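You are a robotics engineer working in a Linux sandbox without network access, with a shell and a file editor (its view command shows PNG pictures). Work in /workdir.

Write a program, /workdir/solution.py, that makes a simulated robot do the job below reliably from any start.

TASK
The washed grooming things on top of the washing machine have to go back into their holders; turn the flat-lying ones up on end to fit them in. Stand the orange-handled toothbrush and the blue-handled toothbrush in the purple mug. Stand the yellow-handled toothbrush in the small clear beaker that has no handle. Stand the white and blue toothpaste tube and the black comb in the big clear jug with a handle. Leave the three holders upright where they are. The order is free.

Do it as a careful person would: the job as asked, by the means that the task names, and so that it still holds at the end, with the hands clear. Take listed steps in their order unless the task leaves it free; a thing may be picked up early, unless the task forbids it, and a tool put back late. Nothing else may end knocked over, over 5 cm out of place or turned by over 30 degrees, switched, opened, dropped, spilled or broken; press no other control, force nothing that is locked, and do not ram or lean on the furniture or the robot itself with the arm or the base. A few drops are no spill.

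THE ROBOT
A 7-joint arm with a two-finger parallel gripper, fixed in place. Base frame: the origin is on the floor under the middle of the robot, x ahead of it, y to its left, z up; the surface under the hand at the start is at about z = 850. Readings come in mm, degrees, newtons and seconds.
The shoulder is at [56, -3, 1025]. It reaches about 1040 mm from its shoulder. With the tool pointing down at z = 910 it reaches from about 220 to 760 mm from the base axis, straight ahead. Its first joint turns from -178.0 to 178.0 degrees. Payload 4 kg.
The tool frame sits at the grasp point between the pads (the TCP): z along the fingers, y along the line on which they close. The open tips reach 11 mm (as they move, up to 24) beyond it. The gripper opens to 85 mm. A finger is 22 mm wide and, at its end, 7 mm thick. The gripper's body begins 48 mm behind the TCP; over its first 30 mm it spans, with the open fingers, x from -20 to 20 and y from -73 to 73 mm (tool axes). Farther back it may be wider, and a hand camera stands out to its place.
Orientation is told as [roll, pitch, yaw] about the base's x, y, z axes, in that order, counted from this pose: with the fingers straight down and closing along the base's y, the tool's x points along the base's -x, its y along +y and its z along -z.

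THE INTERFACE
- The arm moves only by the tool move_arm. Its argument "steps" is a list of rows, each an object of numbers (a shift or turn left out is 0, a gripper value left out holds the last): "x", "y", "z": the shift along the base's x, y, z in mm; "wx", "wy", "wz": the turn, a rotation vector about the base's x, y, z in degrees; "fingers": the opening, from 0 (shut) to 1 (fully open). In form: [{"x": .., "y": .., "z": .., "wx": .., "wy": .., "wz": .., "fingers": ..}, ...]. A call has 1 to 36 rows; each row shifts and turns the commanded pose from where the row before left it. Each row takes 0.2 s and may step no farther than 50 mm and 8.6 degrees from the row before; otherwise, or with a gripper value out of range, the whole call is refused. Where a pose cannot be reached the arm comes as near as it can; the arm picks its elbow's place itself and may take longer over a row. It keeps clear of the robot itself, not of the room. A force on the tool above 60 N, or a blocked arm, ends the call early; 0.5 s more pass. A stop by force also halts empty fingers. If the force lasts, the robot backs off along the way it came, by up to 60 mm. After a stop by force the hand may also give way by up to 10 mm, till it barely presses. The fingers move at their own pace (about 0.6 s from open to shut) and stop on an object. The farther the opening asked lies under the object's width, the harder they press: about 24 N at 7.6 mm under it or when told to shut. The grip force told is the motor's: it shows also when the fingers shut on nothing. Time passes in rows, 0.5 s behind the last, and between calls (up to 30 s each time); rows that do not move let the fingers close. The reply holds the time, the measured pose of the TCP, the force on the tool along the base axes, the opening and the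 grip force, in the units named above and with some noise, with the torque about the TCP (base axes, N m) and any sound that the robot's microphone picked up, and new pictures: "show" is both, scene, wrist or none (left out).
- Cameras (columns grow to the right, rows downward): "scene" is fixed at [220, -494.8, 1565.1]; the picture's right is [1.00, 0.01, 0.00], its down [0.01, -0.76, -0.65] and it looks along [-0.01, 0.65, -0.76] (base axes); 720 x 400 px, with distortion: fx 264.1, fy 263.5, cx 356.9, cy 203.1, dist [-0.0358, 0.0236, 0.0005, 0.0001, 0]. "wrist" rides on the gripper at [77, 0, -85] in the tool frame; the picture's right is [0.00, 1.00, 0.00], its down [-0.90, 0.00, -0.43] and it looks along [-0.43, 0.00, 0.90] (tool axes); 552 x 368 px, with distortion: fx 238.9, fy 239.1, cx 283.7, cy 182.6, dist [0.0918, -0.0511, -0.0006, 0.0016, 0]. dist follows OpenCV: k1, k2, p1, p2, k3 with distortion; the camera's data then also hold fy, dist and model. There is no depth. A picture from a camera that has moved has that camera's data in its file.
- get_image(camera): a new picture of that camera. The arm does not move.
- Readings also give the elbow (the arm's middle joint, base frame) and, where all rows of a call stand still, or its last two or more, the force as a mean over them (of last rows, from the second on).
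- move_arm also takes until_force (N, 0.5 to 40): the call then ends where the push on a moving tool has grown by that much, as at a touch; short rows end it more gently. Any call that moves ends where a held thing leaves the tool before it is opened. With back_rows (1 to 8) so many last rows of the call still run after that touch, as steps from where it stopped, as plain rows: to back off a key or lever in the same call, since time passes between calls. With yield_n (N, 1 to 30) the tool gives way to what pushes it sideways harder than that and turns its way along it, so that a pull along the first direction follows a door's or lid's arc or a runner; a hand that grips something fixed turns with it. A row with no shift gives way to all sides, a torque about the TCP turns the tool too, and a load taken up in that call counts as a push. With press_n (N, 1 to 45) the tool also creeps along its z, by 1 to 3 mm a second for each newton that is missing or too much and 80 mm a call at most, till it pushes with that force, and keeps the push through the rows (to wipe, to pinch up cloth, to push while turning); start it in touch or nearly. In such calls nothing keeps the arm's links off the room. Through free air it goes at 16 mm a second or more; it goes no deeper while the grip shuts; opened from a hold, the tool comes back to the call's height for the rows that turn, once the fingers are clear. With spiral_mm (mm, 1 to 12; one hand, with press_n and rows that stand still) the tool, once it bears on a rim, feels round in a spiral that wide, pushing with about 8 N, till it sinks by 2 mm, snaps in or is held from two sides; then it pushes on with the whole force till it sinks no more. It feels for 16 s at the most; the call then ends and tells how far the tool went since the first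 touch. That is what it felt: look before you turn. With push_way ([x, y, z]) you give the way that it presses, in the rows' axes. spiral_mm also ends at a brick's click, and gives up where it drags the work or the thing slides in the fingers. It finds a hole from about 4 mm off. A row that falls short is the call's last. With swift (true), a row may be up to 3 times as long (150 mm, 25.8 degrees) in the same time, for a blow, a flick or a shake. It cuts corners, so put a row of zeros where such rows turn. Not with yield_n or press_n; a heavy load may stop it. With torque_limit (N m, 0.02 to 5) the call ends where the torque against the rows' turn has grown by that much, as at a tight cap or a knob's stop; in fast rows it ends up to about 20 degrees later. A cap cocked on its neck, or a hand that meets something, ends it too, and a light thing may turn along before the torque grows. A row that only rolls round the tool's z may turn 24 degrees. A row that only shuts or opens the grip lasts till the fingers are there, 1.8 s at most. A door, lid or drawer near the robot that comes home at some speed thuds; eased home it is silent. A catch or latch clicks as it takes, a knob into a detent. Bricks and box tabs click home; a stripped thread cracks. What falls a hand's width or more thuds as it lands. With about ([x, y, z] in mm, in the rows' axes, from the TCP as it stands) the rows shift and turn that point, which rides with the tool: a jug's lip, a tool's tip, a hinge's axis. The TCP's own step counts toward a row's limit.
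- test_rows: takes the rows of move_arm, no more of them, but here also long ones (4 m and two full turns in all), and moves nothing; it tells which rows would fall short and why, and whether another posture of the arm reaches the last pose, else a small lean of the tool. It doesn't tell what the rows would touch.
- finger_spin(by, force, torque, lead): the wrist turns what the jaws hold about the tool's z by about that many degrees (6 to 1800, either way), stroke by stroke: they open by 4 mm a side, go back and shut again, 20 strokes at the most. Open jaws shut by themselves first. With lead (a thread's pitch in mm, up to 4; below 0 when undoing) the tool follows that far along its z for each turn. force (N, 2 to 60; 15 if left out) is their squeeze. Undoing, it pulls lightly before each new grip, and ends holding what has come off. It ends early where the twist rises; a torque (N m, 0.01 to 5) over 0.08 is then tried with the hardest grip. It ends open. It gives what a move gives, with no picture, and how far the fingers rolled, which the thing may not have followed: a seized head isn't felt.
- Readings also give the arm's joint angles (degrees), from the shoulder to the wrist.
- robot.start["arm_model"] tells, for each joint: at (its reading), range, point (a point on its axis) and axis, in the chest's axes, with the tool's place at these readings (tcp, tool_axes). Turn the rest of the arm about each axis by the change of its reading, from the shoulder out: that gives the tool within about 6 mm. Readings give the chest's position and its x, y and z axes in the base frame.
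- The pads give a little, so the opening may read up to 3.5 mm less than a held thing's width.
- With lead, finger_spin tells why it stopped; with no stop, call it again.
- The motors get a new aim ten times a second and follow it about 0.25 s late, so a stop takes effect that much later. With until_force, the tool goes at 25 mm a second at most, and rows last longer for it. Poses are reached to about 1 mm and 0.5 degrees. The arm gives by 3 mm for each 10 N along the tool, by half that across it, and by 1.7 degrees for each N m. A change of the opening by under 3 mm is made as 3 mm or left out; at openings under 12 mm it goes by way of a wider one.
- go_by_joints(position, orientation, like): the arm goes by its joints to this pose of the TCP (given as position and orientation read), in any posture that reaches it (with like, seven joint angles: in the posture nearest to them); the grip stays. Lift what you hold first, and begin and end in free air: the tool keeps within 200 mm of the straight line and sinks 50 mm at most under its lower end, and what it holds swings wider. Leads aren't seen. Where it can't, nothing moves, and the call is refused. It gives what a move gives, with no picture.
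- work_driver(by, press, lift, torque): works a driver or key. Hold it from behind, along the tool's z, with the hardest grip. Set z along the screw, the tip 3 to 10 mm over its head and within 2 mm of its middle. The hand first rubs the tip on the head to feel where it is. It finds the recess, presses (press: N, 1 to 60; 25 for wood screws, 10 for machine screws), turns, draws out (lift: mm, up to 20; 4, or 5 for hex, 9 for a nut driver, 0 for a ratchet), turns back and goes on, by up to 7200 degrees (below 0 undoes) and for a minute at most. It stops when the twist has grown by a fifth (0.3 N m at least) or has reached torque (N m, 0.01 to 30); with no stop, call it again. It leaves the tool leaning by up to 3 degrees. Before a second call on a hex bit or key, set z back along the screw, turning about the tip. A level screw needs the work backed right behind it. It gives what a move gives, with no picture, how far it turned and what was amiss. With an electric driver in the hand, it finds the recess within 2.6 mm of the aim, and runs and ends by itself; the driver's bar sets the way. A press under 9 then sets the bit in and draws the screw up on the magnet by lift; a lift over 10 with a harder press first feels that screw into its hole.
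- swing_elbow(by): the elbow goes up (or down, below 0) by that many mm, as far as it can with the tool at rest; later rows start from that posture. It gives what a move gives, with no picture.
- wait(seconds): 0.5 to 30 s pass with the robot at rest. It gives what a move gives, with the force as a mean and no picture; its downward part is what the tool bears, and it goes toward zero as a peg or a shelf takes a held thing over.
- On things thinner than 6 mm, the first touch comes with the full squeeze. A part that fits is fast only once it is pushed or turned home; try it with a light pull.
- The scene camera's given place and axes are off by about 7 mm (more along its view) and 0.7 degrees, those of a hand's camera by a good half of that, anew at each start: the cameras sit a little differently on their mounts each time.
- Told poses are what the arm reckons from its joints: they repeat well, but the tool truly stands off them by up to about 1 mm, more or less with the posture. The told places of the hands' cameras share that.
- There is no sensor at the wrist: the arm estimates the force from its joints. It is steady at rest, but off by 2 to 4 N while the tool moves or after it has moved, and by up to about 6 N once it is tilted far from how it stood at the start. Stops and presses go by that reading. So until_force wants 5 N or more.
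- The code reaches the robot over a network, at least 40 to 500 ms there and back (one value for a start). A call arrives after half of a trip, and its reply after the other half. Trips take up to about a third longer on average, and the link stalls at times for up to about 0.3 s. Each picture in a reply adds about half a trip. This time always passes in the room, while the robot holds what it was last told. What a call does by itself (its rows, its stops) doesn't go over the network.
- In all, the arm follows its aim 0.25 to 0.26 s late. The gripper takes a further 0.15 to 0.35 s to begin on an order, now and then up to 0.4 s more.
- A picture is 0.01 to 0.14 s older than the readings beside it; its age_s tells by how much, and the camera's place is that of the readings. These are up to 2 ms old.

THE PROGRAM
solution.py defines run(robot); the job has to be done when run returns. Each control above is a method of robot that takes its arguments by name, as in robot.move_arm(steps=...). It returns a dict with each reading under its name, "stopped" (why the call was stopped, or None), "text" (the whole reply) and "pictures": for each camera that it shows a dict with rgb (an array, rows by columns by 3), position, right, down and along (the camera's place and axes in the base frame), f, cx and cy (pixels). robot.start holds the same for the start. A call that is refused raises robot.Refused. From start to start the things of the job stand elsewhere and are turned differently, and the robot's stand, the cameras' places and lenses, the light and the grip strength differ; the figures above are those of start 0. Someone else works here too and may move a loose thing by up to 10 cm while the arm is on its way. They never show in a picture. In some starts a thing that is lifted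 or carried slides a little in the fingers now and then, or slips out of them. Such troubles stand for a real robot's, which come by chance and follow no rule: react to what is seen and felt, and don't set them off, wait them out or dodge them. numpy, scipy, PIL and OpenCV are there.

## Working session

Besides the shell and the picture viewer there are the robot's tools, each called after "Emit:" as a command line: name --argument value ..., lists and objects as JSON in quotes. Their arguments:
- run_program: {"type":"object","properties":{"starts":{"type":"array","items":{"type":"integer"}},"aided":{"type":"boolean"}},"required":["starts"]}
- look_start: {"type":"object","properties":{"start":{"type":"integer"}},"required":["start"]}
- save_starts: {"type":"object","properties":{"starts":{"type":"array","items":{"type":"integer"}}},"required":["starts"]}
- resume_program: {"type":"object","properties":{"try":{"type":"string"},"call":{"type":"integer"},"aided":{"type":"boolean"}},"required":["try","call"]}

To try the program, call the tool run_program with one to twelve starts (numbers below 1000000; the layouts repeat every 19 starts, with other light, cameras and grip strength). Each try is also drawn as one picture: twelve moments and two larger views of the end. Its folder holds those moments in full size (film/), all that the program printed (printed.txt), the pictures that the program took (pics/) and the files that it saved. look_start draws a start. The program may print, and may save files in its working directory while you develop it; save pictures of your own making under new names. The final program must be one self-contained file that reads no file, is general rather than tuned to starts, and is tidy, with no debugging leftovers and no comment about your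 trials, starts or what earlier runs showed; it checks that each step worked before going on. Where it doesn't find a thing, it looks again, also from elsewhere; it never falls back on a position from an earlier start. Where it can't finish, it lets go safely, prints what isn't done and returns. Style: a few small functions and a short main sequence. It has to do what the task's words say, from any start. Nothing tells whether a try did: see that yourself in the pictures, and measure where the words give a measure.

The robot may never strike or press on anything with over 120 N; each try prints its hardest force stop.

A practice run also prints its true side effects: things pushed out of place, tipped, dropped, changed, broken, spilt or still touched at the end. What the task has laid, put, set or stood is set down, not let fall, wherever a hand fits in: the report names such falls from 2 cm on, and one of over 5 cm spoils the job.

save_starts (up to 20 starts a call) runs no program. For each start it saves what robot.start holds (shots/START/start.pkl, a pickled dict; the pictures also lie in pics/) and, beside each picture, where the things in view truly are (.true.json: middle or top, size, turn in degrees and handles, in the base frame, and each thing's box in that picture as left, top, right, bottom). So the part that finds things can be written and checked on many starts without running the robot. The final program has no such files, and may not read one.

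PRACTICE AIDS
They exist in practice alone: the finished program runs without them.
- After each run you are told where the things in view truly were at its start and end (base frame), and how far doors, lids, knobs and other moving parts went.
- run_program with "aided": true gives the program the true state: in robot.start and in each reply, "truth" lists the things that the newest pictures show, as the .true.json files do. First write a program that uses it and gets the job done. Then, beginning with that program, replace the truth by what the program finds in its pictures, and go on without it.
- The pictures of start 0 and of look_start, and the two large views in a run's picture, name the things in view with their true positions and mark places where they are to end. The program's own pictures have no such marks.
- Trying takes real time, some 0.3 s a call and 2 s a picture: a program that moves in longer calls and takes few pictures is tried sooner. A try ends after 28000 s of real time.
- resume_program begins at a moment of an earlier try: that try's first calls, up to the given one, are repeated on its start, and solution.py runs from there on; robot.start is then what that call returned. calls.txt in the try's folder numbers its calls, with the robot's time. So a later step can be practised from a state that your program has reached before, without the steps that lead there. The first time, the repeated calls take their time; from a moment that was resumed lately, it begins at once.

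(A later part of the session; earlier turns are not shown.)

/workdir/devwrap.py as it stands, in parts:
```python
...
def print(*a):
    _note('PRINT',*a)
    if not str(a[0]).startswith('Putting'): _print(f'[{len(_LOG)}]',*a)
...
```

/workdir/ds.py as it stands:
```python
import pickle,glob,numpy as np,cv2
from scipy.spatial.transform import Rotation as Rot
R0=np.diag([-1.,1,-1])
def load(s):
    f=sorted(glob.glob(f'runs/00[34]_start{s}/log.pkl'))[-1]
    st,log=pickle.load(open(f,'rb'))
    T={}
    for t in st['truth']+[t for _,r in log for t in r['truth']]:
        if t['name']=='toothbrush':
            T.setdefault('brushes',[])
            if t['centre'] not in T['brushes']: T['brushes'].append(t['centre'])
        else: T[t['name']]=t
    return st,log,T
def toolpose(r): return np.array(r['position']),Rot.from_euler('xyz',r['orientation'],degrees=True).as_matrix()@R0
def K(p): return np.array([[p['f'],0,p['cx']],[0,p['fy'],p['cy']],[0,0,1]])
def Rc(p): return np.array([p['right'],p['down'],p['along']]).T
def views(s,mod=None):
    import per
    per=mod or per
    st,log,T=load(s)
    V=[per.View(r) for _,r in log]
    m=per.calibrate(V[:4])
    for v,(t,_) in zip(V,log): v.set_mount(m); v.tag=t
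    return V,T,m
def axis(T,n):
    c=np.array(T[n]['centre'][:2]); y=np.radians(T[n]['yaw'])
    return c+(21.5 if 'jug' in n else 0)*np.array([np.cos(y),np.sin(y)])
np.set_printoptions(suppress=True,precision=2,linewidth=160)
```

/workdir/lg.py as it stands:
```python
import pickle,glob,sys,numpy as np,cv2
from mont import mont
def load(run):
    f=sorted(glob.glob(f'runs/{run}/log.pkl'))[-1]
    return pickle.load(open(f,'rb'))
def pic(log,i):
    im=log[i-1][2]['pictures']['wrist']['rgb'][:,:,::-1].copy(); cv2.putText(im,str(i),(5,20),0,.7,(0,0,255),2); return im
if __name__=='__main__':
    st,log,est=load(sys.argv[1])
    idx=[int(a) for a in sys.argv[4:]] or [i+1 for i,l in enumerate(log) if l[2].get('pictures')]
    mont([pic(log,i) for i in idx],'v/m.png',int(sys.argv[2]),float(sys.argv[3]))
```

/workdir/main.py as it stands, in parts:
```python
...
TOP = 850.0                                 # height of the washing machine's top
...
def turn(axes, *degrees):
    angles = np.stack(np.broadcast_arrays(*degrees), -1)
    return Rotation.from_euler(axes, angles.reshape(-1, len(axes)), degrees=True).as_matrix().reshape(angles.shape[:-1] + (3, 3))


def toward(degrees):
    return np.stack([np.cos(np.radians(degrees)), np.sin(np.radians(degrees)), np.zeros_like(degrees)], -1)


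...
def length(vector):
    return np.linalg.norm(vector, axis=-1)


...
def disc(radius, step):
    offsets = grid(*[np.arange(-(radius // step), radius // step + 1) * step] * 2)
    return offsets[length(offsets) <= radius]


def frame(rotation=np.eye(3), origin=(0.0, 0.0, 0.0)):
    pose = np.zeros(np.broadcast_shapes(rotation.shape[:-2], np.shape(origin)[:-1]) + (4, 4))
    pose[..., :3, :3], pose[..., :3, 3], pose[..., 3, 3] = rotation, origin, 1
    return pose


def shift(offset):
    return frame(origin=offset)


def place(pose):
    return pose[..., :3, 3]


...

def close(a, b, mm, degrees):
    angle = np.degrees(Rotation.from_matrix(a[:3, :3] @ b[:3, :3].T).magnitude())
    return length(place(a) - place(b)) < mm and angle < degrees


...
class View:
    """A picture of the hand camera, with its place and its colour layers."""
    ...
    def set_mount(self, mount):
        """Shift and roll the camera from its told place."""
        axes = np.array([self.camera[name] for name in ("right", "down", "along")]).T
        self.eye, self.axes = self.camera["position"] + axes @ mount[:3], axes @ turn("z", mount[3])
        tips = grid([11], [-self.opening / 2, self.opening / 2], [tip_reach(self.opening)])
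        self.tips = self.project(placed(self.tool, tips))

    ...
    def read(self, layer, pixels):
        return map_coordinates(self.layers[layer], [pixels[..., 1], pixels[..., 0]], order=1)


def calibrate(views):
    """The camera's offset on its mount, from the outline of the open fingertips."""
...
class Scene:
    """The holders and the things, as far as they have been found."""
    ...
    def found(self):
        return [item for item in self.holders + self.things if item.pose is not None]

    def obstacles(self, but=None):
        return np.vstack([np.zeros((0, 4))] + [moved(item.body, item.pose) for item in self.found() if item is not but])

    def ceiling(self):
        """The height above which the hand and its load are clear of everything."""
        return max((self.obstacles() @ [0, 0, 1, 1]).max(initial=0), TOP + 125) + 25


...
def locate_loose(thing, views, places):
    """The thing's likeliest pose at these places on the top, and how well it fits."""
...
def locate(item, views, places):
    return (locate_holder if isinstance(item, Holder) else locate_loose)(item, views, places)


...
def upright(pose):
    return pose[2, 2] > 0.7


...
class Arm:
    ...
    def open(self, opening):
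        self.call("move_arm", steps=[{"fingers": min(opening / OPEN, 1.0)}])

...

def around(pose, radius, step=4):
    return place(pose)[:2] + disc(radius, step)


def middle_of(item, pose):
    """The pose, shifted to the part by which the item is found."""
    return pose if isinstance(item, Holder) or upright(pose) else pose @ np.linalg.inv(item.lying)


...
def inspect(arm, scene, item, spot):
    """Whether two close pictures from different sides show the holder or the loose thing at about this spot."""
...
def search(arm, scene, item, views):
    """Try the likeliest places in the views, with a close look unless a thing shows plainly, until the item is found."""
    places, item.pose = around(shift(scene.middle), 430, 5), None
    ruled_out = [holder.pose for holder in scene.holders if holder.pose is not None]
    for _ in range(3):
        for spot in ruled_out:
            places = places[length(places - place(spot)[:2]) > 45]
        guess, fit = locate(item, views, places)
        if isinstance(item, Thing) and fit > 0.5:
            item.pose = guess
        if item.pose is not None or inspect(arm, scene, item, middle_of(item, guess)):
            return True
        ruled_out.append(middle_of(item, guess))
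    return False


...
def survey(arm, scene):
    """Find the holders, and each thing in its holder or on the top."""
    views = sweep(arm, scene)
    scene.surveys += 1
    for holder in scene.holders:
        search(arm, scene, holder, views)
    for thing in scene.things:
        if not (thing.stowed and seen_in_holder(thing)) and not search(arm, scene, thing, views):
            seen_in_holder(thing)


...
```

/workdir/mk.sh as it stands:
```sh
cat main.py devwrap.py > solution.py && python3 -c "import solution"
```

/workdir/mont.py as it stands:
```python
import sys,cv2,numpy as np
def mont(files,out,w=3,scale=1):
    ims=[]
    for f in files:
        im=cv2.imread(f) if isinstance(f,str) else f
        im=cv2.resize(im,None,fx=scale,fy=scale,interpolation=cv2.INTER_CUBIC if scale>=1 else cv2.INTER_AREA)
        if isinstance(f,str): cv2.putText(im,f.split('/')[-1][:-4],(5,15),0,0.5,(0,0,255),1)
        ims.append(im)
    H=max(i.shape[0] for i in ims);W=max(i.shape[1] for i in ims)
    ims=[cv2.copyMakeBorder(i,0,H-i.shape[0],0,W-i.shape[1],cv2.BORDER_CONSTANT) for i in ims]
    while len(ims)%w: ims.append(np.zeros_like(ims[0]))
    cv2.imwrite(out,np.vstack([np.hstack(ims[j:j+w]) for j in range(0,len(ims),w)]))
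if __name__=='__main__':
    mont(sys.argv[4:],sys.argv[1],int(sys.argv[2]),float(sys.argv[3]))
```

```bash
cd /workdir && python3 - <<'EOF'
s=open('main.py').read()
def rep(a,b,n=1):
    global s
    assert s.count(a)>=1,a
    s=s.replace(a,b)
rep('''    places, item.pose = around(shift(scene.middle), 430, 5), None
    ruled_out = [holder.pose for holder in scene.holders if holder.pose is not None]
    for _ in range(3):
        for spot in ruled_out:
            places = places[length(places - place(spot)[:2]) > 45]
        guess, fit = locate(item, views, places)
        if isinstance(item, Thing) and fit > 0.5:
            item.pose = guess
        if item.pose is not None or inspect(arm, scene, item, middle_of(item, guess)):
            return True
        ruled_out.append(middle_of(item, guess))
    return False
''','''    item.pose = None
    places = scene.free_places()
    for _ in range(3):
        guess, fit = locate(item, views, places)
        if isinstance(item, Thing) and fit > 0.5:
            item.pose = guess
        if item.pose is not None or inspect(arm, scene, item, middle_of(item, guess)):
            return True
        places = places[length(places - place(middle_of(item, guess))[:2]) > 50]
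    return False
''')
rep('''    def ceiling(self):''','''    def free_places(self):
        """The places on and around the top that nothing is known to take up."""
        places = around(shift(self.middle), 430, 5)
        taken = [(*place(holder.pose)[:2], holder.rim) for holder in self.holders if holder.pose is not None]
        for x, y, radius in taken + self.obstacles()[:, [0, 1, 3]].tolist():
            places = places[length(places - [x, y]) > radius + 14]
        return places

    def ceiling(self):''')
rep('''def around(pose, radius, step=4):
    return place(pose)[:2] + disc(radius, step)


''','')
rep('''def close(a, b, mm, degrees):''','''def around(pose, radius, step=4):
    return place(pose)[:2] + disc(radius, step)


def close(a, b, mm, degrees):''')
rep('''    scene.surveys += 1
    for holder in scene.holders:
        search(arm, scene, holder, views)
    for thing in scene.things:
''','''    scene.surveys += 1
    for item in scene.found():
        item.pose = None
    for holder in scene.holders:
        search(arm, scene, holder, views)
    for thing in sorted(scene.things, key=lambda thing: -thing.least_fit):
''')
open('main.py','w').write(s)
EOF
sh mk.sh
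cat > t2.py <<'EOF'
from main import *
import ds,time,sys
np.set_printoptions(suppress=True,precision=1)
for s in map(int,sys.argv[1:]):
    st,log,T=ds.load(s)
    V=[View(r,np.zeros(4)) for _,r in log]; m=calibrate(V[:4]); [v.set_mount(m) for v in V]
    br=np.array(T['brushes']); sc=Scene(640*toward(0. if s==0 else 42.))
    for h,n in zip(sc.holders,('purple tooth mug','measuring jug','rinsing beaker')):
        h.pose=frame(turn('z',T[n]['yaw']+180.),[*ds.axis(T,n),TOP])
    out=[]
    for th in sorted(sc.things,key=lambda t:-t.least_fit):
        pl=sc.free_places()
        th.pose,f=locate_loose(th,V[:4],pl); out.append(round(f,2))
    e=place(th.pose)[:2]-T['mint paste tube']['centre'][:2]
    pl=pl[length(pl-T['mint paste tube']['centre'][:2])>90]
    p,f=locate_loose(th,V[:4],pl)
    print(s,np.array(out).round(2).tolist(),'tube err',e,'false',place(p),upright(p),round(f,2),flush=True)
EOF
(python3 t2.py 0 1 2 3 4 5 6 7 8 9 > a.txt &  python3 t2.py 10 11 12 13 14 15 16 17 18 > b.txt; wait); cat a.txt b.txt
```

```text
0 [0.86, 0.82, 0.76, 0.54, 0.35] tube err [ 0.2 -4.5] false [ 476.1 -322.3  868.1] False 0.15
1 [0.94, 0.97, 0.85, 0.71, 0.67] tube err [-0.4 -2.4] false [524.4 800.4 868.1] False 0.16
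2 [0.98, 0.97, 0.83, 0.75, 0.68] tube err [ 1. -2.] false [456.4 186.  850. ] True 0.2
3 [0.91, 0.89, 0.78, 0.66, 0.58] tube err [-0.2  1.3] false [486.7 158.1 850. ] True 0.18
4 [0.85, 0.84, 0.75, 0.65, 0.61] tube err [ 0.5 -2.7] false [633.1  43.3 868.1] False 0.16
5 [0.95, 0.93, 0.78, 0.64, 0.44] tube err [-2.1  0.2] false [647.  595.1 868.1] False 0.13
6 [0.86, 0.82, 0.75, 0.65, 0.51] tube err [ 4.  -2.2] false [587.2  89.2 868.1] False 0.11
7 [0.95, 0.9, 0.85, 0.66, 0.27] tube err [-1.1  1.6] false [457.8 188.  850. ] True 0.19
8 [0.91, 0.84, 0.75, 0.6, 0.5] tube err [ 1.6 -3. ] false [567.9  43.2 868.1] False 0.17
9 [0.97, 0.96, 0.83, 0.72, 0.58] tube err [ 0.2 -1.3] false [843.8 544.8 850. ] True 0.13
10 [0.95, 0.85, 0.77, 0.71, 0.55] tube err [-0.1 -2.8] false [722.8 488.7 868.1] False 0.13
11 [0.87, 0.9, 0.77, 0.54, 0.62] tube err [ 1.9 -1.8] false [489.1 212.2 850. ] True 0.14
12 [0.92, 0.93, 0.84, 0.73, 0.46] tube err [-1.3 -2.8] false [601.2 765.1 868.1] False 0.17
13 [0.94, 0.94, 0.85, 0.67, 0.54] tube err [1.3 0.7] false [451.6 792.3 868.1] False 0.17
14 [0.86, 0.83, 0.72, 0.65, 0.57] tube err [-0.8 -2.1] false [497.8 166.9 850. ] True 0.23
15 [0.91, 0.87, 0.79, 0.61, 0.64] tube err [-0.9 -1.5] false [402.3 702.3 868.1] False 0.11
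16 [1.0, 0.93, 0.84, 0.72, 0.23] tube err [-0.3 -0.2] false [546.6 131.9 868.1] False 0.1
17 [0.75, 0.77, 0.76, 0.63, 0.38] tube err [ 1.6 -2.1] false [485. 151. 850.] True 0.18
18 [0.9, 0.85, 0.81, 0.73, 0.64] tube err [-0.4 -2.5] false [626.8  49.3 868.1] False 0.16
```

Emit:
run_program --starts '[0,1]' --aided true

```text
start 0: the program crashed; ended at 1 s after 1 calls; force stops 0; side effects: none; picture: runs/007_start0/film.png
truly, at the start (base frame, mm): toothbrush middle [421.0, -221.0, 856.0], turned 22.0 degrees; purple tooth mug middle [679.0, -16.0, 894.0], turned -98.0 degrees; toothbrush middle [510.0, -229.0, 856.0], turned 22.0 degrees; mint paste tube middle [506.0, 224.0, 929.0], turned -176.0 degrees; measuring jug middle [638.0, -225.0, 913.0], turned -167.0 degrees; comb middle [574.0, -10.0, 852.0], turned 63.0 degrees; toothbrush middle [461.0, 6.0, 856.0], turned 22.0 degrees; rinsing beaker middle [732.0, 201.0, 893.0], turned 142.0 degrees; washing machine programme dial middle [324.0, 10.0, 760.0], turned to 0.0 degrees (shut 0.0, open 300.0); washing machine soap drawer middle [427.0, 195.0, 747.0], slid to 0.0 (shut 0.0, open 160.0)
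truly, at the end (base frame, mm): toothbrush middle [421.0, -221.0, 856.0], turned 22.0 degrees; purple tooth mug middle [679.0, -16.0, 894.0], turned -98.0 degrees; toothbrush middle [510.0, -229.0, 856.0], turned 22.0 degrees; mint paste tube middle [506.0, 224.0, 929.0], turned -176.0 degrees; measuring jug middle [638.0, -225.0, 913.0], turned -167.0 degrees; comb middle [574.0, -10.0, 852.0], turned 63.0 degrees; toothbrush middle [461.0, 6.0, 856.0], turned 22.0 degrees; rinsing beaker middle [732.0, 201.0, 893.0], turned 142.0 degrees; washing machine programme dial middle [324.0, 10.0, 760.0], turned to 0.0 degrees (shut 0.0, open 300.0); washing machine soap drawer middle [427.0, 195.0, 747.0], slid to 0.0 (shut 0.0, open 160.0)
truly, parts that move: washing machine programme dial turns from 0 (shut) to 300 (open) degrees: 0 at the start, 0 to 0 on the way, 0 at the end; washing machine soap drawer slides from 0 (shut) to 160 (open) mm: 0 at the start, 0 to 0 on the way, 0 at the end
"solution.py", line 915, in run
    if work(arm, scene):
       ~~~~^^^^^^^^^^^^
  File "solution.py", line 897, in work
    make_ready(arm, scene)
    ~~~~~~~~~~^^^^^^^^^^^^
  File "solution.py", line 881, in make_ready
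    arm.travel(arm.pose, scene.ceiling() + 60)
    ~~~~~~~~~~^^^^^^^^^^^^^^^^^^^^^^^^^^^^^^^^
  File "solution.py", line 673, in travel
    if not self.follow(within_reach(np.concatenate([legs[0], aloft(np.concatenate(legs[1:]), body, ceiling)]))):
           ~~~~~~~~~~~^^^^^^^^^^^^^^^^^^^^^^^^^^^^^^^^^^^^^^^^^^^^^^^^^^^^^^^^^^^^^^^^^^^^^^^^^^^^^^^^^^^^^^^^^
  File "solution.py", line 644, in follow
    self.call("move_arm", steps=[dict(zip(("x", "y", "z", "wx", "wy", "wz"), row)) for row in rows], **options)
    ~~~~~~~~~^^^^^^^^^^^^^^^^^^^^^^^^^^^^^^^^^^^^^^^^^^^^^^^^^^^^^^^^^^^^^^^^^^^^^^^^^^^^^^^^^^^^^^^^^^^^^^^^^^
  File "solution.py", line 634, in call
    self.reply = getattr(self.robot, control)(**arguments)
                 ~~~~~~~~~~~~~~~~~~~~~~~~~~~~^^^^^^^^^^^^^
  File "solution.py", line 955, in g
    _note('  ',n,len(k.get('steps',[])),'t',r['time_s'],stance(tool_pose(r)),'j',np.round(r['joint angles']).astype(int).tolist(),'F',r['ft_force'],'w',r['width'],r['stopped'] or '',r.get('sound') or '')
    ~~~~~^^^^^^^^^^^^^^^^^^^^^^^^^^^^^^^^^^^^^^^^^^^^^^^^^^^^^^^^^^^^^^^^^^^^^^^^^^^^^^^^^^^^^^^^^^^^^^^^^^^^^^^^^^^^^^^^^^^^^^^^^^^^^^^^^^^^^^^^^^^^^^^^^^^^^^^^^^^^^^^^^^^^^^^^^^^^^^^^^^^^^^^^^^^^^^^^^^
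  File "solution.py", line 931, in _note
    with open('dbg.txt','a') as f: print(f'[{len(_LOG)} {_t.time()-_T0:.0f}s]',*a,file=f)
                                   ~~~~~^^^^^^^^^^^^^^^^^^^^^^^^^^^^^^^^^^^^^^^^^^^^^^^^^
TypeError: print() got an unexpected keyword argument 'file'

During handling of the above exception, another exception occurred:

Traceback (most recent call last):
  File "solution.py", line 965, in run
    except Exception: _note(_tb.format_exc()); print(_tb.format_exc()[-600:])
                      ~~~~~^^^^^^^^^^^^^^^^^^
  File "solution.py", line 931, in _note
    with open('dbg.txt','a') as f: print(f'[{len(_LOG)} {_t.time()-_T0:.0f}s]',*a,file=f)
                                   ~~~~~^^^^^^^^^^^^^^^^^^^^^^^^^^^^^^^^^^^^^^^^^^^^^^^^^
TypeError: print() got an unexpected keyword argument 'file'

start 1: the program crashed; ended at 1 s after 1 calls; force stops 0; side effects: none; picture: runs/007_start1/film.png
truly, at the start (base frame, mm): toothbrush middle [489.0, 106.0, 856.0], turned 68.0 degrees; purple tooth mug middle [580.0, 502.0, 894.0], turned -138.0 degrees; toothbrush middle [558.0, 164.0, 856.0], turned 68.0 degrees; mint paste tube middle [477.0, 692.0, 929.0], turned 123.0 degrees; measuring jug middle [692.0, 275.0, 913.0], turned 27.0 degrees; comb middle [368.0, 476.0, 852.0], turned 54.0 degrees; toothbrush middle [356.0, 295.0, 856.0], turned 68.0 degrees; rinsing beaker middle [265.0, 494.0, 893.0], turned -139.0 degrees; mouthwash bottle cap middle [636.0, -99.0, 1051.0], turned -45.0 degrees
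truly, at the end (base frame, mm): toothbrush middle [489.0, 106.0, 856.0], turned 68.0 degrees; purple tooth mug middle [580.0, 502.0, 894.0], turned -138.0 degrees; toothbrush middle [558.0, 164.0, 856.0], turned 68.0 degrees; mint paste tube middle [477.0, 692.0, 929.0], turned 123.0 degrees; measuring jug middle [692.0, 275.0, 913.0], turned 27.0 degrees; comb middle [368.0, 476.0, 852.0], turned 54.0 degrees; toothbrush middle [356.0, 295.0, 856.0], turned 68.0 degrees; rinsing beaker middle [265.0, 494.0, 893.0], turned -139.0 degrees; mouthwash bottle cap middle [636.0, -99.0, 1051.0], turned -45.0 degrees
"solution.py", line 915, in run
    if work(arm, scene):
       ~~~~^^^^^^^^^^^^
  File "solution.py", line 897, in work
    make_ready(arm, scene)
    ~~~~~~~~~~^^^^^^^^^^^^
  File "solution.py", line 881, in make_ready
    arm.travel(arm.pose, scene.ceiling() + 60)
    ~~~~~~~~~~^^^^^^^^^^^^^^^^^^^^^^^^^^^^^^^^
  File "solution.py", line 673, in travel
    if not self.follow(within_reach(np.concatenate([legs[0], aloft(np.concatenate(legs[1:]), body, ceiling)]))):
           ~~~~~~~~~~~^^^^^^^^^^^^^^^^^^^^^^^^^^^^^^^^^^^^^^^^^^^^^^^^^^^^^^^^^^^^^^^^^^^^^^^^^^^^^^^^^^^^^^^^^
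  File "solution.py", line 644, in follow
    self.call("move_arm", steps=[dict(zip(("x", "y", "z", "wx", "wy", "wz"), row)) for row in rows], **options)
    ~~~~~~~~~^^^^^^^^^^^^^^^^^^^^^^^^^^^^^^^^^^^^^^^^^^^^^^^^^^^^^^^^^^^^^^^^^^^^^^^^^^^^^^^^^^^^^^^^^^^^^^^^^^
  File "solution.py", line 634, in call
    self.reply = getattr(self.robot, control)(**arguments)
                 ~~~~~~~~~~~~~~~~~~~~~~~~~~~~^^^^^^^^^^^^^
  File "solution.py", line 955, in g
    _note('  ',n,len(k.get('steps',[])),'t',r['time_s'],stance(tool_pose(r)),'j',np.round(r['joint angles']).astype(int).tolist(),'F',r['ft_force'],'w',r['width'],r['stopped'] or '',r.get('sound') or '')
    ~~~~~^^^^^^^^^^^^^^^^^^^^^^^^^^^^^^^^^^^^^^^^^^^^^^^^^^^^^^^^^^^^^^^^^^^^^^^^^^^^^^^^^^^^^^^^^^^^^^^^^^^^^^^^^^^^^^^^^^^^^^^^^^^^^^^^^^^^^^^^^^^^^^^^^^^^^^^^^^^^^^^^^^^^^^^^^^^^^^^^^^^^^^^^^^^^^^^^^^
  File "solution.py", line 931, in _note
    with open('dbg.txt','a') as f: print(f'[{len(_LOG)} {_t.time()-_T0:.0f}s]',*a,file=f)
                                   ~~~~~^^^^^^^^^^^^^^^^^^^^^^^^^^^^^^^^^^^^^^^^^^^^^^^^^
TypeError: print() got an unexpected keyword argument 'file'

During handling of the above exception, another exception occurred:

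Traceback (most recent call last):
  File "solution.py", line 965, in run
    except Exception: _note(_tb.format_exc()); print(_tb.format_exc()[-600:])
                      ~~~~~^^^^^^^^^^^^^^^^^^
  File "solution.py", line 931, in _note
    with open('dbg.txt','a') as f: print(f'[{len(_LOG)} {_t.time()-_T0:.0f}s]',*a,file=f)
                                   ~~~~~^^^^^^^^^^^^^^^^^^^^^^^^^^^^^^^^^^^^^^^^^^^^^^^^^
TypeError: print() got an unexpected keyword argument 'file'
```

```bash
cd /workdir && sed -i "s/as f: print(f'\[/as f: _print(f'[/" devwrap.py && sh mk.sh && python3 - <<'EOF'
import lg
st,log,est=lg.load('006_start0')
print(st['truth'][:3]); 
for k in (88,90,102): print(k,log[k-1][2]['truth'])
print(log[86][2].keys()); print(log[86][2].get('truth'))
EOF
```

```text
[{'name': 'toothbrush', 'centre': [421.0, -221.0, 856.0], 'size': [12.0, 17.0, 184.0], 'yaw': 22.0, 'tilt': 90, 'foot_top_z': [850.0, 862.0]}, {'name': 'purple tooth mug', 'centre': [679.0, -16.0, 894.0], 'size': [76.0, 72.0, 88.0], 'yaw': -98.0, 'tilt': 0, 'foot_top_z': [850.0, 938.0]}, {'name': 'toothbrush', 'centre': [510.0, -229.0, 856.0], 'size': [12.0, 17.0, 184.0], 'yaw': 22.0, 'tilt': 90, 'foot_top_z': [850.0, 862.0]}]
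88 [{'name': 'toothbrush', 'centre': [421.0, -221.0, 856.0], 'size': [12.0, 17.0, 184.0], 'yaw': 22.0, 'tilt': 90, 'foot_top_z': [850.0, 862.0]}, {'name': 'purple tooth mug', 'centre': [679.0, -16.0, 894.0], 'size': [76.0, 72.0, 88.0], 'yaw': -98.0, 'tilt': 0, 'foot_top_z': [850.0, 938.0]}, {'name': 'toothbrush', 'centre': [510.0, -229.0, 896.0], 'size': [12.0, 17.0, 184.0], 'yaw': 171.0, 'tilt': 90, 'foot_top_z': [890.0, 902.0]}, {'name': 'mint paste tube', 'centre': [617.0, -213.0, 933.0], 'size': [48.0, 35.0, 158.0], 'yaw': 122.0, 'tilt': 0, 'foot_top_z': [854.0, 1012.0]}, {'name': 'measuring jug', 'centre': [638.0, -225.0, 913.0], 'size': [139.0, 96.0, 125.0], 'yaw': -167.0, 'tilt': 0, 'foot_top_z': [850.0, 975.0]}, {'name': 'comb', 'centre': [574.0, -10.0, 852.0], 'size': [160.0, 33.0, 5.0], 'yaw': 63.0, 'tilt': 0, 'foot_top_z': [850.0, 855.0]}, {'name': 'toothbrush', 'centre': [461.0, 6.0, 856.0], 'size': [12.0, 17.0, 184.0], 'yaw': 22.0, 'tilt': 90, 'foot_top_z': [850.0, 862.0]}, {'name': 'rinsing beaker', 'centre': [732.0, 201.0, 893.0], 'size': [68.0, 65.0, 85.0], 'yaw': 142.0, 'tilt': 0, 'foot_top_z': [850.0, 935.0]}, {'name': 'cold cream jar', 'centre': [490.0, -480.0, 916.0], 'size': [68.0, 68.0, 53.0], 'yaw': -80.0, 'tilt': 0, 'foot_top_z': [890.0, 943.0]}, {'name': 'cold cream jar lid', 'centre': [490.0, -480.0, 939.0], 'size': [61.0, 61.0, 15.0], 'yaw': -80.0, 'tilt': 0, 'foot_top_z': [932.0, 946.0]}, {'name': 'mouthwash bottle', 'centre': [380.0, -470.0, 974.0], 'size': [60.0, 60.0, 168.0], 'yaw': -90.0, 'tilt': 0, 'foot_top_z': [890.0, 1058.0]}, {'name': 'mouthwash bottle cap', 'centre': [380.0, -470.0, 1051.0], 'size': [34.0, 34.0, 20.0], 'yaw': -90.0, 'tilt': 0, 'foot_top_z': [1041.0, 1061.0]}, {'name': 'washing machine programme dial', 'centre': [324.0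, 10.0, 760.0], 'handles': [[321.0, 11.0, 760.0]], 'moves': 'turns', 'axis': [1.0, -0.09, 0.0], 'pivot': [335.0, 9.0, 760.0], 'now': 0.0, 'shut_open': [0.0, 300.0]}, {'name': 'hair wax jar lid', 'centre': [770.0, 100.0, 883.0], 'size': [41.0, 41.0, 10.0], 'yaw': -90.0, 'tilt': 0, 'foot_top_z': [878.0, 887.0]}, {'name': 'hair wax jar', 'centre': [770.0, 100.0, 867.0], 'size': [46.0, 46.0, 34.0], 'yaw': -90.0, 'tilt': 0, 'foot_top_z': [850.0, 884.0]}]
90 [{'name': 'toothbrush', 'centre': [421.0, -221.0, 856.0], 'size': [12.0, 17.0, 184.0], 'yaw': 22.0, 'tilt': 90, 'foot_top_z': [850.0, 862.0]}, {'name': 'purple tooth mug', 'centre': [679.0, -16.0, 894.0], 'size': [76.0, 72.0, 88.0], 'yaw': -98.0, 'tilt': 0, 'foot_top_z': [850.0, 938.0]}, {'name': 'toothbrush', 'centre': [696.0, 82.0, 1129.0], 'size': [12.0, 17.0, 184.0], 'yaw': -66.0, 'tilt': 9, 'foot_top_z': [1037.0, 1221.0]}, {'name': 'mint paste tube', 'centre': [617.0, -213.0, 933.0], 'size': [48.0, 35.0, 158.0], 'yaw': 122.0, 'tilt': 0, 'foot_top_z': [854.0, 1012.0]}, {'name': 'measuring jug', 'centre': [638.0, -225.0, 913.0], 'size': [139.0, 96.0, 125.0], 'yaw': -167.0, 'tilt': 0, 'foot_top_z': [850.0, 975.0]}, {'name': 'comb', 'centre': [574.0, -10.0, 852.0], 'size': [160.0, 33.0, 5.0], 'yaw': 63.0, 'tilt': 0, 'foot_top_z': [850.0, 855.0]}, {'name': 'toothbrush', 'centre': [461.0, 6.0, 856.0], 'size': [12.0, 17.0, 184.0], 'yaw': 22.0, 'tilt': 90, 'foot_top_z': [850.0, 862.0]}, {'name': 'rinsing beaker', 'centre': [732.0, 201.0, 893.0], 'size': [68.0, 65.0, 85.0], 'yaw': 142.0, 'tilt': 0, 'foot_top_z': [850.0, 935.0]}, {'name': 'hair wax jar lid', 'centre': [770.0, 100.0, 883.0], 'size': [41.0, 41.0, 10.0], 'yaw': -90.0, 'tilt': 0, 'foot_top_z': [878.0, 887.0]}, {'name': 'hair wax jar', 'centre': [770.0, 100.0, 867.0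], 'size': [46.0, 46.0, 34.0], 'yaw': -90.0, 'tilt': 0, 'foot_top_z': [850.0, 884.0]}, {'name': 'vitamin jar', 'centre': [962.0, 324.0, 1259.0], 'size': [50.0, 50.0, 103.0], 'yaw': -95.0, 'tilt': 0, 'foot_top_z': [1208.0, 1311.0]}, {'name': 'vitamin jar lid', 'centre': [962.0, 324.0, 1306.0], 'size': [45.0, 45.0, 16.0], 'yaw': -95.0, 'tilt': 0, 'foot_top_z': [1298.0, 1314.0]}, {'name': 'hand soap bottle pump', 'centre': [957.0, 336.0, 963.0], 'handles': [[962.0, 332.0, 972.0]], 'moves': 'slides', 'axis': [0.0, 0.0, -1.0], 'now': -0.0, 'shut_open': [0.0, 13.0]}, {'name': 'washer tap lever', 'centre': [961.0, -170.0, 1010.0], 'handles': [[940.0, -170.0, 1013.0]], 'moves': 'turns', 'axis': [0.0, 0.0, -1.0], 'pivot': [980.0, -170.0, 1000.0], 'now': 90.0, 'shut_open': [0.0, 90.0]}, {'name': 'floss picks box', 'centre': [996.0, 383.0, 1293.0], 'size': [52.0, 16.0, 170.0], 'yaw': -91.0, 'tilt': 0, 'foot_top_z': [1208.0, 1378.0]}]
102 [{'name': 'toothbrush', 'centre': [421.0, -221.0, 856.0], 'size': [12.0, 17.0, 184.0], 'yaw': 22.0, 'tilt': 90, 'foot_top_z': [850.0, 862.0]}, {'name': 'purple tooth mug', 'centre': [679.0, -16.0, 894.0], 'size': [76.0, 72.0, 88.0], 'yaw': -98.0, 'tilt': 0, 'foot_top_z': [850.0, 938.0]}, {'name': 'toothbrush', 'centre': [691.0, -40.0, 936.0], 'size': [12.0, 17.0, 184.0], 'yaw': -44.0, 'tilt': 32, 'foot_top_z': [854.0, 1018.0]}, {'name': 'mint paste tube', 'centre': [617.0, -213.0, 933.0], 'size': [48.0, 35.0, 158.0], 'yaw': 122.0, 'tilt': 0, 'foot_top_z': [854.0, 1012.0]}, {'name': 'measuring jug', 'centre': [638.0, -225.0, 913.0], 'size': [139.0, 96.0, 125.0], 'yaw': -167.0, 'tilt': 0, 'foot_top_z': [850.0, 975.0]}, {'name': 'comb', 'centre': [574.0, -10.0, 852.0], 'size': [160.0, 33.0, 5.0], 'yaw': 63.0, 'tilt': 0, 'foot_top_z': [850.0, 855.0]},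 {'name': 'toothbrush', 'centre': [461.0, 6.0, 856.0], 'size': [12.0, 17.0, 184.0], 'yaw': 22.0, 'tilt': 90, 'foot_top_z': [850.0, 862.0]}, {'name': 'rinsing beaker', 'centre': [732.0, 201.0, 893.0], 'size': [68.0, 65.0, 85.0], 'yaw': 142.0, 'tilt': 0, 'foot_top_z': [850.0, 935.0]}, {'name': 'hair wax jar lid', 'centre': [770.0, 100.0, 883.0], 'size': [41.0, 41.0, 10.0], 'yaw': -90.0, 'tilt': 0, 'foot_top_z': [878.0, 887.0]}, {'name': 'hair wax jar', 'centre': [770.0, 100.0, 867.0], 'size': [46.0, 46.0, 34.0], 'yaw': -90.0, 'tilt': 0, 'foot_top_z': [850.0, 884.0]}, {'name': 'washer tap lever', 'centre': [961.0, -170.0, 1010.0], 'handles': [[940.0, -170.0, 1013.0]], 'moves': 'turns', 'axis': [0.0, 0.0, -1.0], 'pivot': [980.0, -170.0, 1000.0], 'now': 90.0, 'shut_open': [0.0, 90.0]}, {'name': 'vitamin jar', 'centre': [962.0, 324.0, 1259.0], 'size': [50.0, 50.0, 103.0], 'yaw': -95.0, 'tilt': 0, 'foot_top_z': [1208.0, 1311.0]}, {'name': 'hand soap bottle pump', 'centre': [957.0, 336.0, 963.0], 'handles': [[962.0, 332.0, 972.0]], 'moves': 'slides', 'axis': [0.0, 0.0, -1.0], 'now': -0.0, 'shut_open': [0.0, 13.0]}, {'name': 'vitamin jar lid', 'centre': [962.0, 324.0, 1306.0], 'size': [45.0, 45.0, 16.0], 'yaw': -95.0, 'tilt': 0, 'foot_top_z': [1298.0, 1314.0]}]
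dict_keys(['stopped', 'text', 'time_s', 'position', 'orientation', 'ft_force', 'ft_torque', 'width', 'finger_force', 'joint angles', 'elbow', "joints allow a turn about the tool's z of", 'chest position', 'chest axes', 'truth', 'pictures'])
[{'name': 'toothbrush', 'centre': [421.0, -221.0, 856.0], 'size': [12.0, 17.0, 184.0], 'yaw': 22.0, 'tilt': 90, 'foot_top_z': [850.0, 862.0]}, {'name': 'purple tooth mug', 'centre': [679.0, -16.0, 894.0], 'size': [76.0, 72.0, 88.0], 'yaw': -98.0, 'tilt': 0, 'foot_top_z': [850.0, 938.0]}, {'name': 'toothbrush', 'centre': [510.0, -229.0, 896.0], 'size': [12.0, 17.0, 184.0], 'yaw': -164.0, 'tilt': 90, 'foot_top_z': [890.0, 903.0]}, {'name': 'mint paste tube', 'centre': [617.0, -213.0, 933.0], 'size': [48.0, 35.0, 158.0], 'yaw': 122.0, 'tilt': 0, 'foot_top_z': [854.0, 1012.0]}, {'name': 'measuring jug', 'centre': [638.0, -225.0, 913.0], 'size': [139.0, 96.0, 125.0], 'yaw': -167.0, 'tilt': 0, 'foot_top_z': [850.0, 975.0]}, {'name': 'comb', 'centre': [574.0, -10.0, 852.0], 'size': [160.0, 33.0, 5.0], 'yaw': 63.0, 'tilt': 0, 'foot_top_z': [850.0, 855.0]}, {'name': 'toothbrush', 'centre': [461.0, 6.0, 856.0], 'size': [12.0, 17.0, 184.0], 'yaw': 22.0, 'tilt': 90, 'foot_top_z': [850.0, 862.0]}, {'name': 'rinsing beaker', 'centre': [732.0, 201.0, 893.0], 'size': [68.0, 65.0, 85.0], 'yaw': 142.0, 'tilt': 0, 'foot_top_z': [850.0, 935.0]}, {'name': 'cold cream jar', 'centre': [490.0, -480.0, 916.0], 'size': [68.0, 68.0, 53.0], 'yaw': -80.0, 'tilt': 0, 'foot_top_z': [890.0, 943.0]}, {'name': 'cold cream jar lid', 'centre': [490.0, -480.0, 939.0], 'size': [61.0, 61.0, 15.0], 'yaw': -80.0, 'tilt': 0, 'foot_top_z': [932.0, 946.0]}, {'name': 'mouthwash bottle', 'centre': [380.0, -470.0, 974.0], 'size': [60.0, 60.0, 168.0], 'yaw': -90.0, 'tilt': 0, 'foot_top_z':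 [890.0, 1058.0]}, {'name': 'mouthwash bottle cap', 'centre': [380.0, -470.0, 1051.0], 'size': [34.0, 34.0, 20.0], 'yaw': -90.0, 'tilt': 0, 'foot_top_z': [1041.0, 1061.0]}, {'name': 'washing machine programme dial', 'centre': [324.0, 10.0, 760.0], 'handles': [[321.0, 11.0, 760.0]], 'moves': 'turns', 'axis': [1.0, -0.09, 0.0], 'pivot': [335.0, 9.0, 760.0], 'now': 0.0, 'shut_open': [0.0, 300.0]}, {'name': 'hair wax jar lid', 'centre': [770.0, 100.0, 883.0], 'size': [41.0, 41.0, 10.0], 'yaw': -90.0, 'tilt': 0, 'foot_top_z': [878.0, 887.0]}, {'name': 'hair wax jar', 'centre': [770.0, 100.0, 867.0], 'size': [46.0, 46.0, 34.0], 'yaw': -90.0, 'tilt': 0, 'foot_top_z': [850.0, 884.0]}]
```

Emit:
run_program --starts '[0,1]' --aided true

```text
start 0: the program ran to its end; ended at 1441 s after 474 calls; force stops 0; side effects: mint paste on the floor; picture: runs/008_start0/film.png
truly, at the start (base frame, mm): toothbrush middle [421.0, -221.0, 856.0], turned 22.0 degrees; purple tooth mug middle [679.0, -16.0, 894.0], turned -98.0 degrees; toothbrush middle [510.0, -229.0, 856.0], turned 22.0 degrees; mint paste tube middle [506.0, 224.0, 929.0], turned -176.0 degrees; measuring jug middle [638.0, -225.0, 913.0], turned -167.0 degrees; comb middle [574.0, -10.0, 852.0], turned 63.0 degrees; toothbrush middle [461.0, 6.0, 856.0], turned 22.0 degrees; rinsing beaker middle [732.0, 201.0, 893.0], turned 142.0 degrees; washing machine programme dial middle [324.0, 10.0, 760.0], turned to 0.0 degrees (shut 0.0, open 300.0); washing machine soap drawer middle [427.0, 195.0, 747.0], slid to 0.0 (shut 0.0, open 160.0)
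truly, at the end (base frame, mm): toothbrush middle [704.0, -14.0, 940.0], turned -48.0 degrees; purple tooth mug middle [680.0, -16.0, 894.0], turned -100.0 degrees; toothbrush middle [692.0, -42.0, 939.0], turned -47.0 degrees; mint paste tube middle [295.0, 69.0, 12.0], turned -17.0 degrees; measuring jug middle [638.0, -225.0, 913.0], turned -167.0 degrees; comb middle [631.0, -250.0, 934.0], turned -127.0 degrees; toothbrush middle [753.0, 186.0, 939.0], turned -20.0 degrees; rinsing beaker middle [732.0, 201.0, 893.0], turned 142.0 degrees
truly, parts that move: washing machine programme dial turns from 0 (shut) to 300 (open) degrees: 0 at the start, 0 to 0 on the way, 0 at the end; washing machine soap drawer slides from 0 (shut) to 160 (open) mm: 0 at the start, 0 to 0 on the way, 0 at the end; washer tap lever turns from 0 (shut) to 90 (open) degrees: 90 at the start, 90 to 90 on the way, 90 at the end; hand soap bottle pump slides from 0 (shut) to 13 (open) mm: -0 at the start, -0 to -0 on the way, -0 at the end; ultrasonic cleaner lid turns from 0 (shut) to 100 (open) degrees: -0 at the start, -0 to -0 on the way, -0 at the end
[46] Setback: it sits badly in the fingers.
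[92] Setback: it slipped out of the fingers.
[275] Setback: the arm did not get where it should.
[326] Setback: it does not stay in one place.
[393] Setback: the arm did not get where it should.
[474] Not done: the toothpaste tube is not standing in the jug.

start 1: the program ran to its end; ended at 499 s after 213 calls; force stops 0; side effects: none; picture: runs/008_start1/film.png
truly, at the start (base frame, mm): toothbrush middle [489.0, 106.0, 856.0], turned 68.0 degrees; purple tooth mug middle [580.0, 502.0, 894.0], turned -138.0 degrees; toothbrush middle [558.0, 164.0, 856.0], turned 68.0 degrees; mint paste tube middle [477.0, 692.0, 929.0], turned 123.0 degrees; measuring jug middle [692.0, 275.0, 913.0], turned 27.0 degrees; comb middle [368.0, 476.0, 852.0], turned 54.0 degrees; toothbrush middle [356.0, 295.0, 856.0], turned 68.0 degrees; rinsing beaker middle [265.0, 494.0, 893.0], turned -139.0 degrees; mouthwash bottle cap middle [636.0, -99.0, 1051.0], turned -45.0 degrees
truly, at the end (base frame, mm): toothbrush middle [560.0, 507.0, 947.0], turned 19.0 degrees; purple tooth mug middle [577.0, 503.0, 894.0], turned -138.0 degrees; toothbrush middle [603.0, 500.0, 938.0], turned -9.0 degrees; mint paste tube middle [713.0, 281.0, 933.0], turned 63.0 degrees; measuring jug middle [692.0, 275.0, 913.0], turned 27.0 degrees; comb middle [721.0, 308.0, 934.0], turned -109.0 degrees; toothbrush middle [290.0, 498.0, 939.0], turned 23.0 degrees; rinsing beaker middle [265.0, 494.0, 893.0], turned -139.0 degrees
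truly, parts that move: washing machine programme dial turns from 0 (shut) to 300 (open) degrees: 0 at the start, 0 to 0 on the way, 0 at the end; washer tap lever turns from 0 (shut) to 90 (open) degrees: 90 at the start, 90 to 90 on the way, 90 at the end; hand soap bottle pump slides from 0 (shut) to 13 (open) mm: -0 at the start, -0 to -0 on the way, -0 at the end; ultrasonic cleaner lid turns from 0 (shut) to 100 (open) degrees: -0 at the start, -0 to -0 on the way, -0 at the end; washing machine soap drawer slides from 0 (shut) to 160 (open) mm: 0 at the start, 0 to 0 on the way, 0 at the end
```

```bash
cd /workdir && cat > tr.py <<'EOF'
"""tr.py RUN [a b]: calls, estimates and changes of the truth"""
import lg,sys,re,numpy as np
run=sys.argv[1]; a,b=(int(sys.argv[2]),int(sys.argv[3])) if len(sys.argv)>3 else (0,9999)
mode=sys.argv[4] if len(sys.argv)>4 else 'all'
st,log,est=lg.load(run)
SH={'toothbrush':'br','purple tooth mug':'mug','mint paste tube':'tube','measuring jug':'jug','comb':'comb','rinsing beaker':'beak','hair wax jar':'wax'}
lines={}
for l in open(f'runs/{run}/dbg.txt'):
    m=re.match(r'\[(\d+) \d+s\]\s+(.*)',l)
    if m:
        t=m[2].replace('move_arm','mv').replace('toothbrush','').replace('toothpaste ','').replace('locate_','').replace(': the force on the tool changed by as much','')
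        t=re.sub(r' +',' ',re.sub(r'\(\d+\.\ds\)','',t))
        if mode=='est' and re.match(r'mv|go_by',t) and 'stopped' not in t: continue
        if mode!='j': t=re.sub(r'j \[.*?\] ','',t)
        lines.setdefault(int(m[1]),[]).append(t[:170])
seen=set()
for i,r in enumerate([st]+[l[2] for l in log]):
    out=[]
    for t in r.get('truth',[]):
        if t['name'] in SH:
            k=(t['name'],*t['centre'],t['tilt'])
            if not any(q[0]==k[0] and max(abs(x-y) for x,y in zip(q[1:],k[1:]))<2 for q in seen):
                seen.add(k); out.append(f"{SH[t['name']]} {[int(x) for x in t['centre']]} y{t['yaw']:.0f} t{t['tilt']}")
    if a<=i<=b:
        for l in lines.get(i,[]): print(i,l)
        if out: print(i,'    TRUE','; '.join(out))
EOF
python3 tr.py 008_start0 30 96
```

```text
30 mv 18 t 78.9 [ 653.6 260.5 1116.9 -5.4 -25.1] F [-0.4, -0.1, -0.6] w 85.2 
32 mv 12 t 83.4 [ 618.3 197.2 1117.6 -75.1 -25.1] F [-0.6, -2.0, -0.3] w 85.2 
33 holder beaker <[732.5 198.1 850. ] z-az 0 lean 0 x-az 0> 0.52 
33 loose blue <[ 513. -140.9 856. ] z-az -90 lean 90 x-az 90> 0.84 
33 loose orange <[ 423.2 -131.2 856. ] z-az -90 lean 90 x-az 90> 0.83 
33 loose yellow <[463.9 96.6 856. ] z-az -89 lean 90 x-az 91> 0.72 
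33 loose comb <[535.5 -85. 852.5] z-az 62 lean 90 x-az -118> 0.56 
33 loose tube <[507.3 218.7 850. ] z-az 0 lean 0 x-az 90> 0.29 
34 mv 14 t 107.7 [ 418.9 272.6 1117.8 3.6 -25.1] F [0.2, -0.7, -0.1] w 85.2 
36 mv 12 t 112.0 [ 529.1 320.7 1118.6 -66.9 -24.7] F [0.8, -0.8, -0.2] w 85.2 
37 loose tube <[506.1 222.7 850. ] z-az 0 lean 0 x-az -87> 0.51 
37 PRINT Putting the tube in the jug.
37 plan_grip tube hand [497.6 223. 988.5 -2.2 -45. ] held [ 91.9 0. 103.9] open 60 
38 mv 12 t 118.1 [ 497.9 222.7 1045.9 -2.2 -45. ] F [0.3, -0.8, 0.4] w 85.2 
39 mv 1 t 119.5 [ 498. 222.7 1045.9 -2.4 -45.3] F [-0.4, 0.0, 0.2] w 60.0 
40 mv 1 t 120.5 [ 496.8 223. 1038.1 -2.4 -44.8] F [-2.0, -0.4, 1.6] w 60.0 
41 loose tube <[505.3 224.7 850. ] z-az 0 lean 0 x-az -85> 0.37 
41 plan_grip tube hand [496.9 225.4 988.5 -4.5 -45. ] held [ 91.9 0. 103.9] open 60 
42 mv 1 t 124.6 [ 497.1 224.7 1033.5 -4.3 -45.3] F [0.7, 0.3, 1.3] w 60.4 
43 mv 12 t 127.8 [497.4 226.6 987.6 -4.7 -44.7] F [0.2, -0.8, 0.4] w 60.0 
44 mv 1 t 129.7 [497.5 226.5 987.5 -4.7 -44.7] F [0.3, -1.2, -0.1] w 13.3 
44     TRUE tube [506, 226, 929] y-177 t0
45 mv 5 t 131.6 [ 497.1 227. 1028.2 -4.8 -44.7] F [-0.2, 0.6, 0.1] w 6.5 
45     TRUE tube [500, 225, 946] y-178 t1
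46 held tube <[106.6 -0. 84.3] z-az 180 lean 124 x-az -90> 0.03 
46 PRINT Setback: it sits badly in the fingers.
47 mv 5 t 134.8 [ 497.3 225.1 1137.8 -4.5 -45.1] F [-0.4, -0.1, -1.0] w 6.5 
47     TRUE tube [500, 223, 1055] y-178 t2
48 mv 19 t 139.3 [ 497.6 225. 1062.9 -4.6 -45.1] F [-0.9, -0.7, -0.3] w 6.5 
48     TRUE tube [501, 223, 980] y-179 t1
49 mv 19 t 143.2 [ 497. 225.8 1011.6 -4.5 -45. ] F [-0.6, -0.7, 0.9] w 6.5 stopped in row 16 as was asked; the commanded pose now lies on the row's line, as far along as the
49     TRUE tube [500, 224, 929] y-179 t1
50 mv 1 t 144.6 [ 496.9 225.4 1011.6 -4.6 -45.1] F [-0.1, 0.6, -0.2] w 22.8 
51 mv 3 t 146.0 [ 472.5 227.6 1036.2 -3.9 -45. ] F [-0.2, 0.8, 0.0] w 22.8 
52 mv 3 t 147.4 [ 472.3 227.3 1083. -4.4 -45. ] F [-0.3, 0.3, 0.6] w 22.8 
53 mv 1 t 149.2 [ 472.3 227.6 1082.7 -4.4 -45. ] F [-0.2, 0.4, 0.6] w 85.2 
54 go_by_joints 0 t 153.6 [ 429.2 -21.6 1199.7 -42.9 -0.1] F [0.1, 0.7, 0.1] w 85.2 
55 mv 9 t 156.1 [ 334.4 158.7 1189.8 -20. -12.2] F [-0.7, 0.0, 1.8] w 85.2 
57 mv 8 t 159.9 [ 348.6 -29.8 1190.1 -49.6 -12. ] F [0.6, -1.0, -0.1] w 85.2 
59 mv 8 t 163.4 [ 304.1 -212.2 1190.1 -79.8 -11.6] F [1.1, 0.4, -1.4] w 85.2 
61 mv 8 t 167.0 [ 468.2 -268.6 1190.2 -75.2 -12.1] F [-0.9, 0.3, -0.7] w 85.2 
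63 mv 10 t 171.1 [ 538.1 -45.6 1189.7 -49.6 -12. ] F [-0.3, -0.6, -0.1] w 85.2 
65 mv 9 t 174.9 [ 513.2 168.5 1189.3 -27.2 -12.1] F [0.0, -1.0, -0.2] w 85.2 
66 holder mug <[675.5 -19.5 850. ] z-az 0 lean 0 x-az 0> 1.25 
67 mv 7 t 182.5 [ 619.5 66.9 1117.7 -21.4 -24.8] F [-2.0, -0.1, 0.4] w 85.2 
69 mv 12 t 186.9 [ 649.9 38.7 1117.7 -91.9 -24.8] F [-0.3, 0.4, -0.4] w 85.2 
70 holder mug <[679.1 -19.3 850. ] z-az 0 lean 0 x-az 0> 1.14 
70 holder jug <[ 616. -232.4 850. ] z-az 0 lean 0 x-az 12> 0.53 
71 mv 9 t 195.0 [ 590.5 -131.2 1117.7 -40.6 -25.5] F [-0.9, 0.3, -0.3] w 85.2 
73 mv 12 t 199.4 [ 628.9 -168.9 1117.6 -110.5 -24.5] F [-0.5, 0.1, 0.7] w 85.2 
74 holder jug <[ 616.6 -232.2 850. ] z-az 0 lean 0 x-az 12> 0.58 
74 holder beaker <[732.7 198.1 850. ] z-az 0 lean 0 x-az 0> 0.37 
75 mv 18 t 209.8 [ 654.7 263.3 1117.3 -4.9 -25. ] F [0.4, -1.6, -0.5] w 85.2 
77 mv 12 t 215.1 [ 616.9 201.2 1119. -74.8 -25.1] F [-0.7, -0.1, -0.4] w 85.2 
78 holder beaker <[732.7 197.8 850. ] z-az 0 lean 0 x-az 0> 0.51 
78 loose blue <[ 512.6 -140.1 856. ] z-az -90 lean 90 x-az 90> 0.77 
78 loose orange <[ 422.5 -132. 856. ] z-az -90 lean 90 x-az 90> 0.75 
78 loose yellow <[464.2 96.8 856. ] z-az -90 lean 90 x-az 90> 0.69 
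78 loose comb <[535.7 -85.1 852.5] z-az 63 lean 90 x-az -117> 0.52 
78 loose tube <[502.3 216.6 850. ] z-az 0 lean 0 x-az 82> 0.24 
79 mv 14 t 239.0 [ 414.5 271.1 1117. 3.2 -25.2] F [0.5, -0.3, -0.2] w 85.2 
81 mv 12 t 243.4 [ 523.3 318. 1118. -66.7 -24.8] F [-0.2, -1.2, -1.0] w 85.2 
82 loose tube <[501.1 221.7 850. ] z-az 0 lean 0 x-az 92> 0.50 
82 PRINT Putting the tube in the jug.
82 plan_grip tube hand [492.6 222.2 988.5 -3.1 -45. ] held [ 91.9 0. 103.9] open 60 
83 mv 12 t 249.4 [ 492.4 222.7 1045.7 -3.1 -45.3] F [-0.8, -0.2, -0.5] w 85.2 
84 mv 1 t 250.8 [ 492.5 222.8 1045.7 -3.2 -45.3] F [-0.8, -0.2, -0.2] w 60.4 
85 mv 1 t 251.8 [ 492.9 222.1 1038.2 -3. -44.9] F [-1.5, -1.5, -0.1] w 60.4 
86 loose tube <[500.5 223.1 850. ] z-az 0 lean 0 x-az -88> 0.35 
86 plan_grip tube hand [492. 223.6 988.5 -3.4 -45. ] held [ 91.9 0. 103.9] open 60 
87 mv 1 t 255.6 [ 491.6 223.3 1033.1 -3.5 -45. ] F [-0.8, -0.1, -0.5] w 60.4 
88 mv 12 t 258.7 [492.3 223.4 988.8 -3.4 -45. ] F [0.8, -1.5, -0.1] w 60.4 
89 mv 1 t 260.6 [492.3 223.2 988.7 -3.5 -45. ] F [0.9, -1.4, 0.1] w 12.8 
89     TRUE tube [501, 222, 929] y-179 t0
90 mv 5 t 262.4 [ 491.6 223.7 1029. -3.5 -44.9] F [-0.3, 0.3, -1.5] w 12.8 
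90     TRUE tube [500, 223, 969] y-179 t0
91 held tube <[ 89.7 0. 106.5] z-az 180 lean 137 x-az -90> 0.29 
92 mv 19 t 265.9 [ 537.7 120.8 1138.6 -23.6 -39.2] F [-0.2, -1.2, 0.3] w 0.0 stopped in row 9: the held thing left the tool; the commanded pose is now the measured one 
92 PRINT Setback: it slipped out of the fingers.
92     TRUE tube [334, 192, 869] y39 t116
93 mv 2 t 267.1 [ 537.7 121.2 1138.5 -23.7 -39.4] F [0.3, -0.1, -1.0] w 0.0 
93     TRUE tube [280, 74, 31] y-27 t112
94 mv 1 t 268.9 [ 537.7 121.1 1138.4 -23.7 -39.4] F [0.2, -0.1, -1.1] w 85.2 
94     TRUE tube [295, 69, 12] y-17 t95
95 go_by_joints 0 t 272.1 [ 429.5 -22. 1199.8 -42.7 -0.1] F [-0.1, -0.7, 1.0] w 85.2 
96 mv 12 t 275.4 [ 286.6 234.4 1190.4 -31.2 -12. ] F [-0.6, 0.6, 0.2] w 85.2 
```

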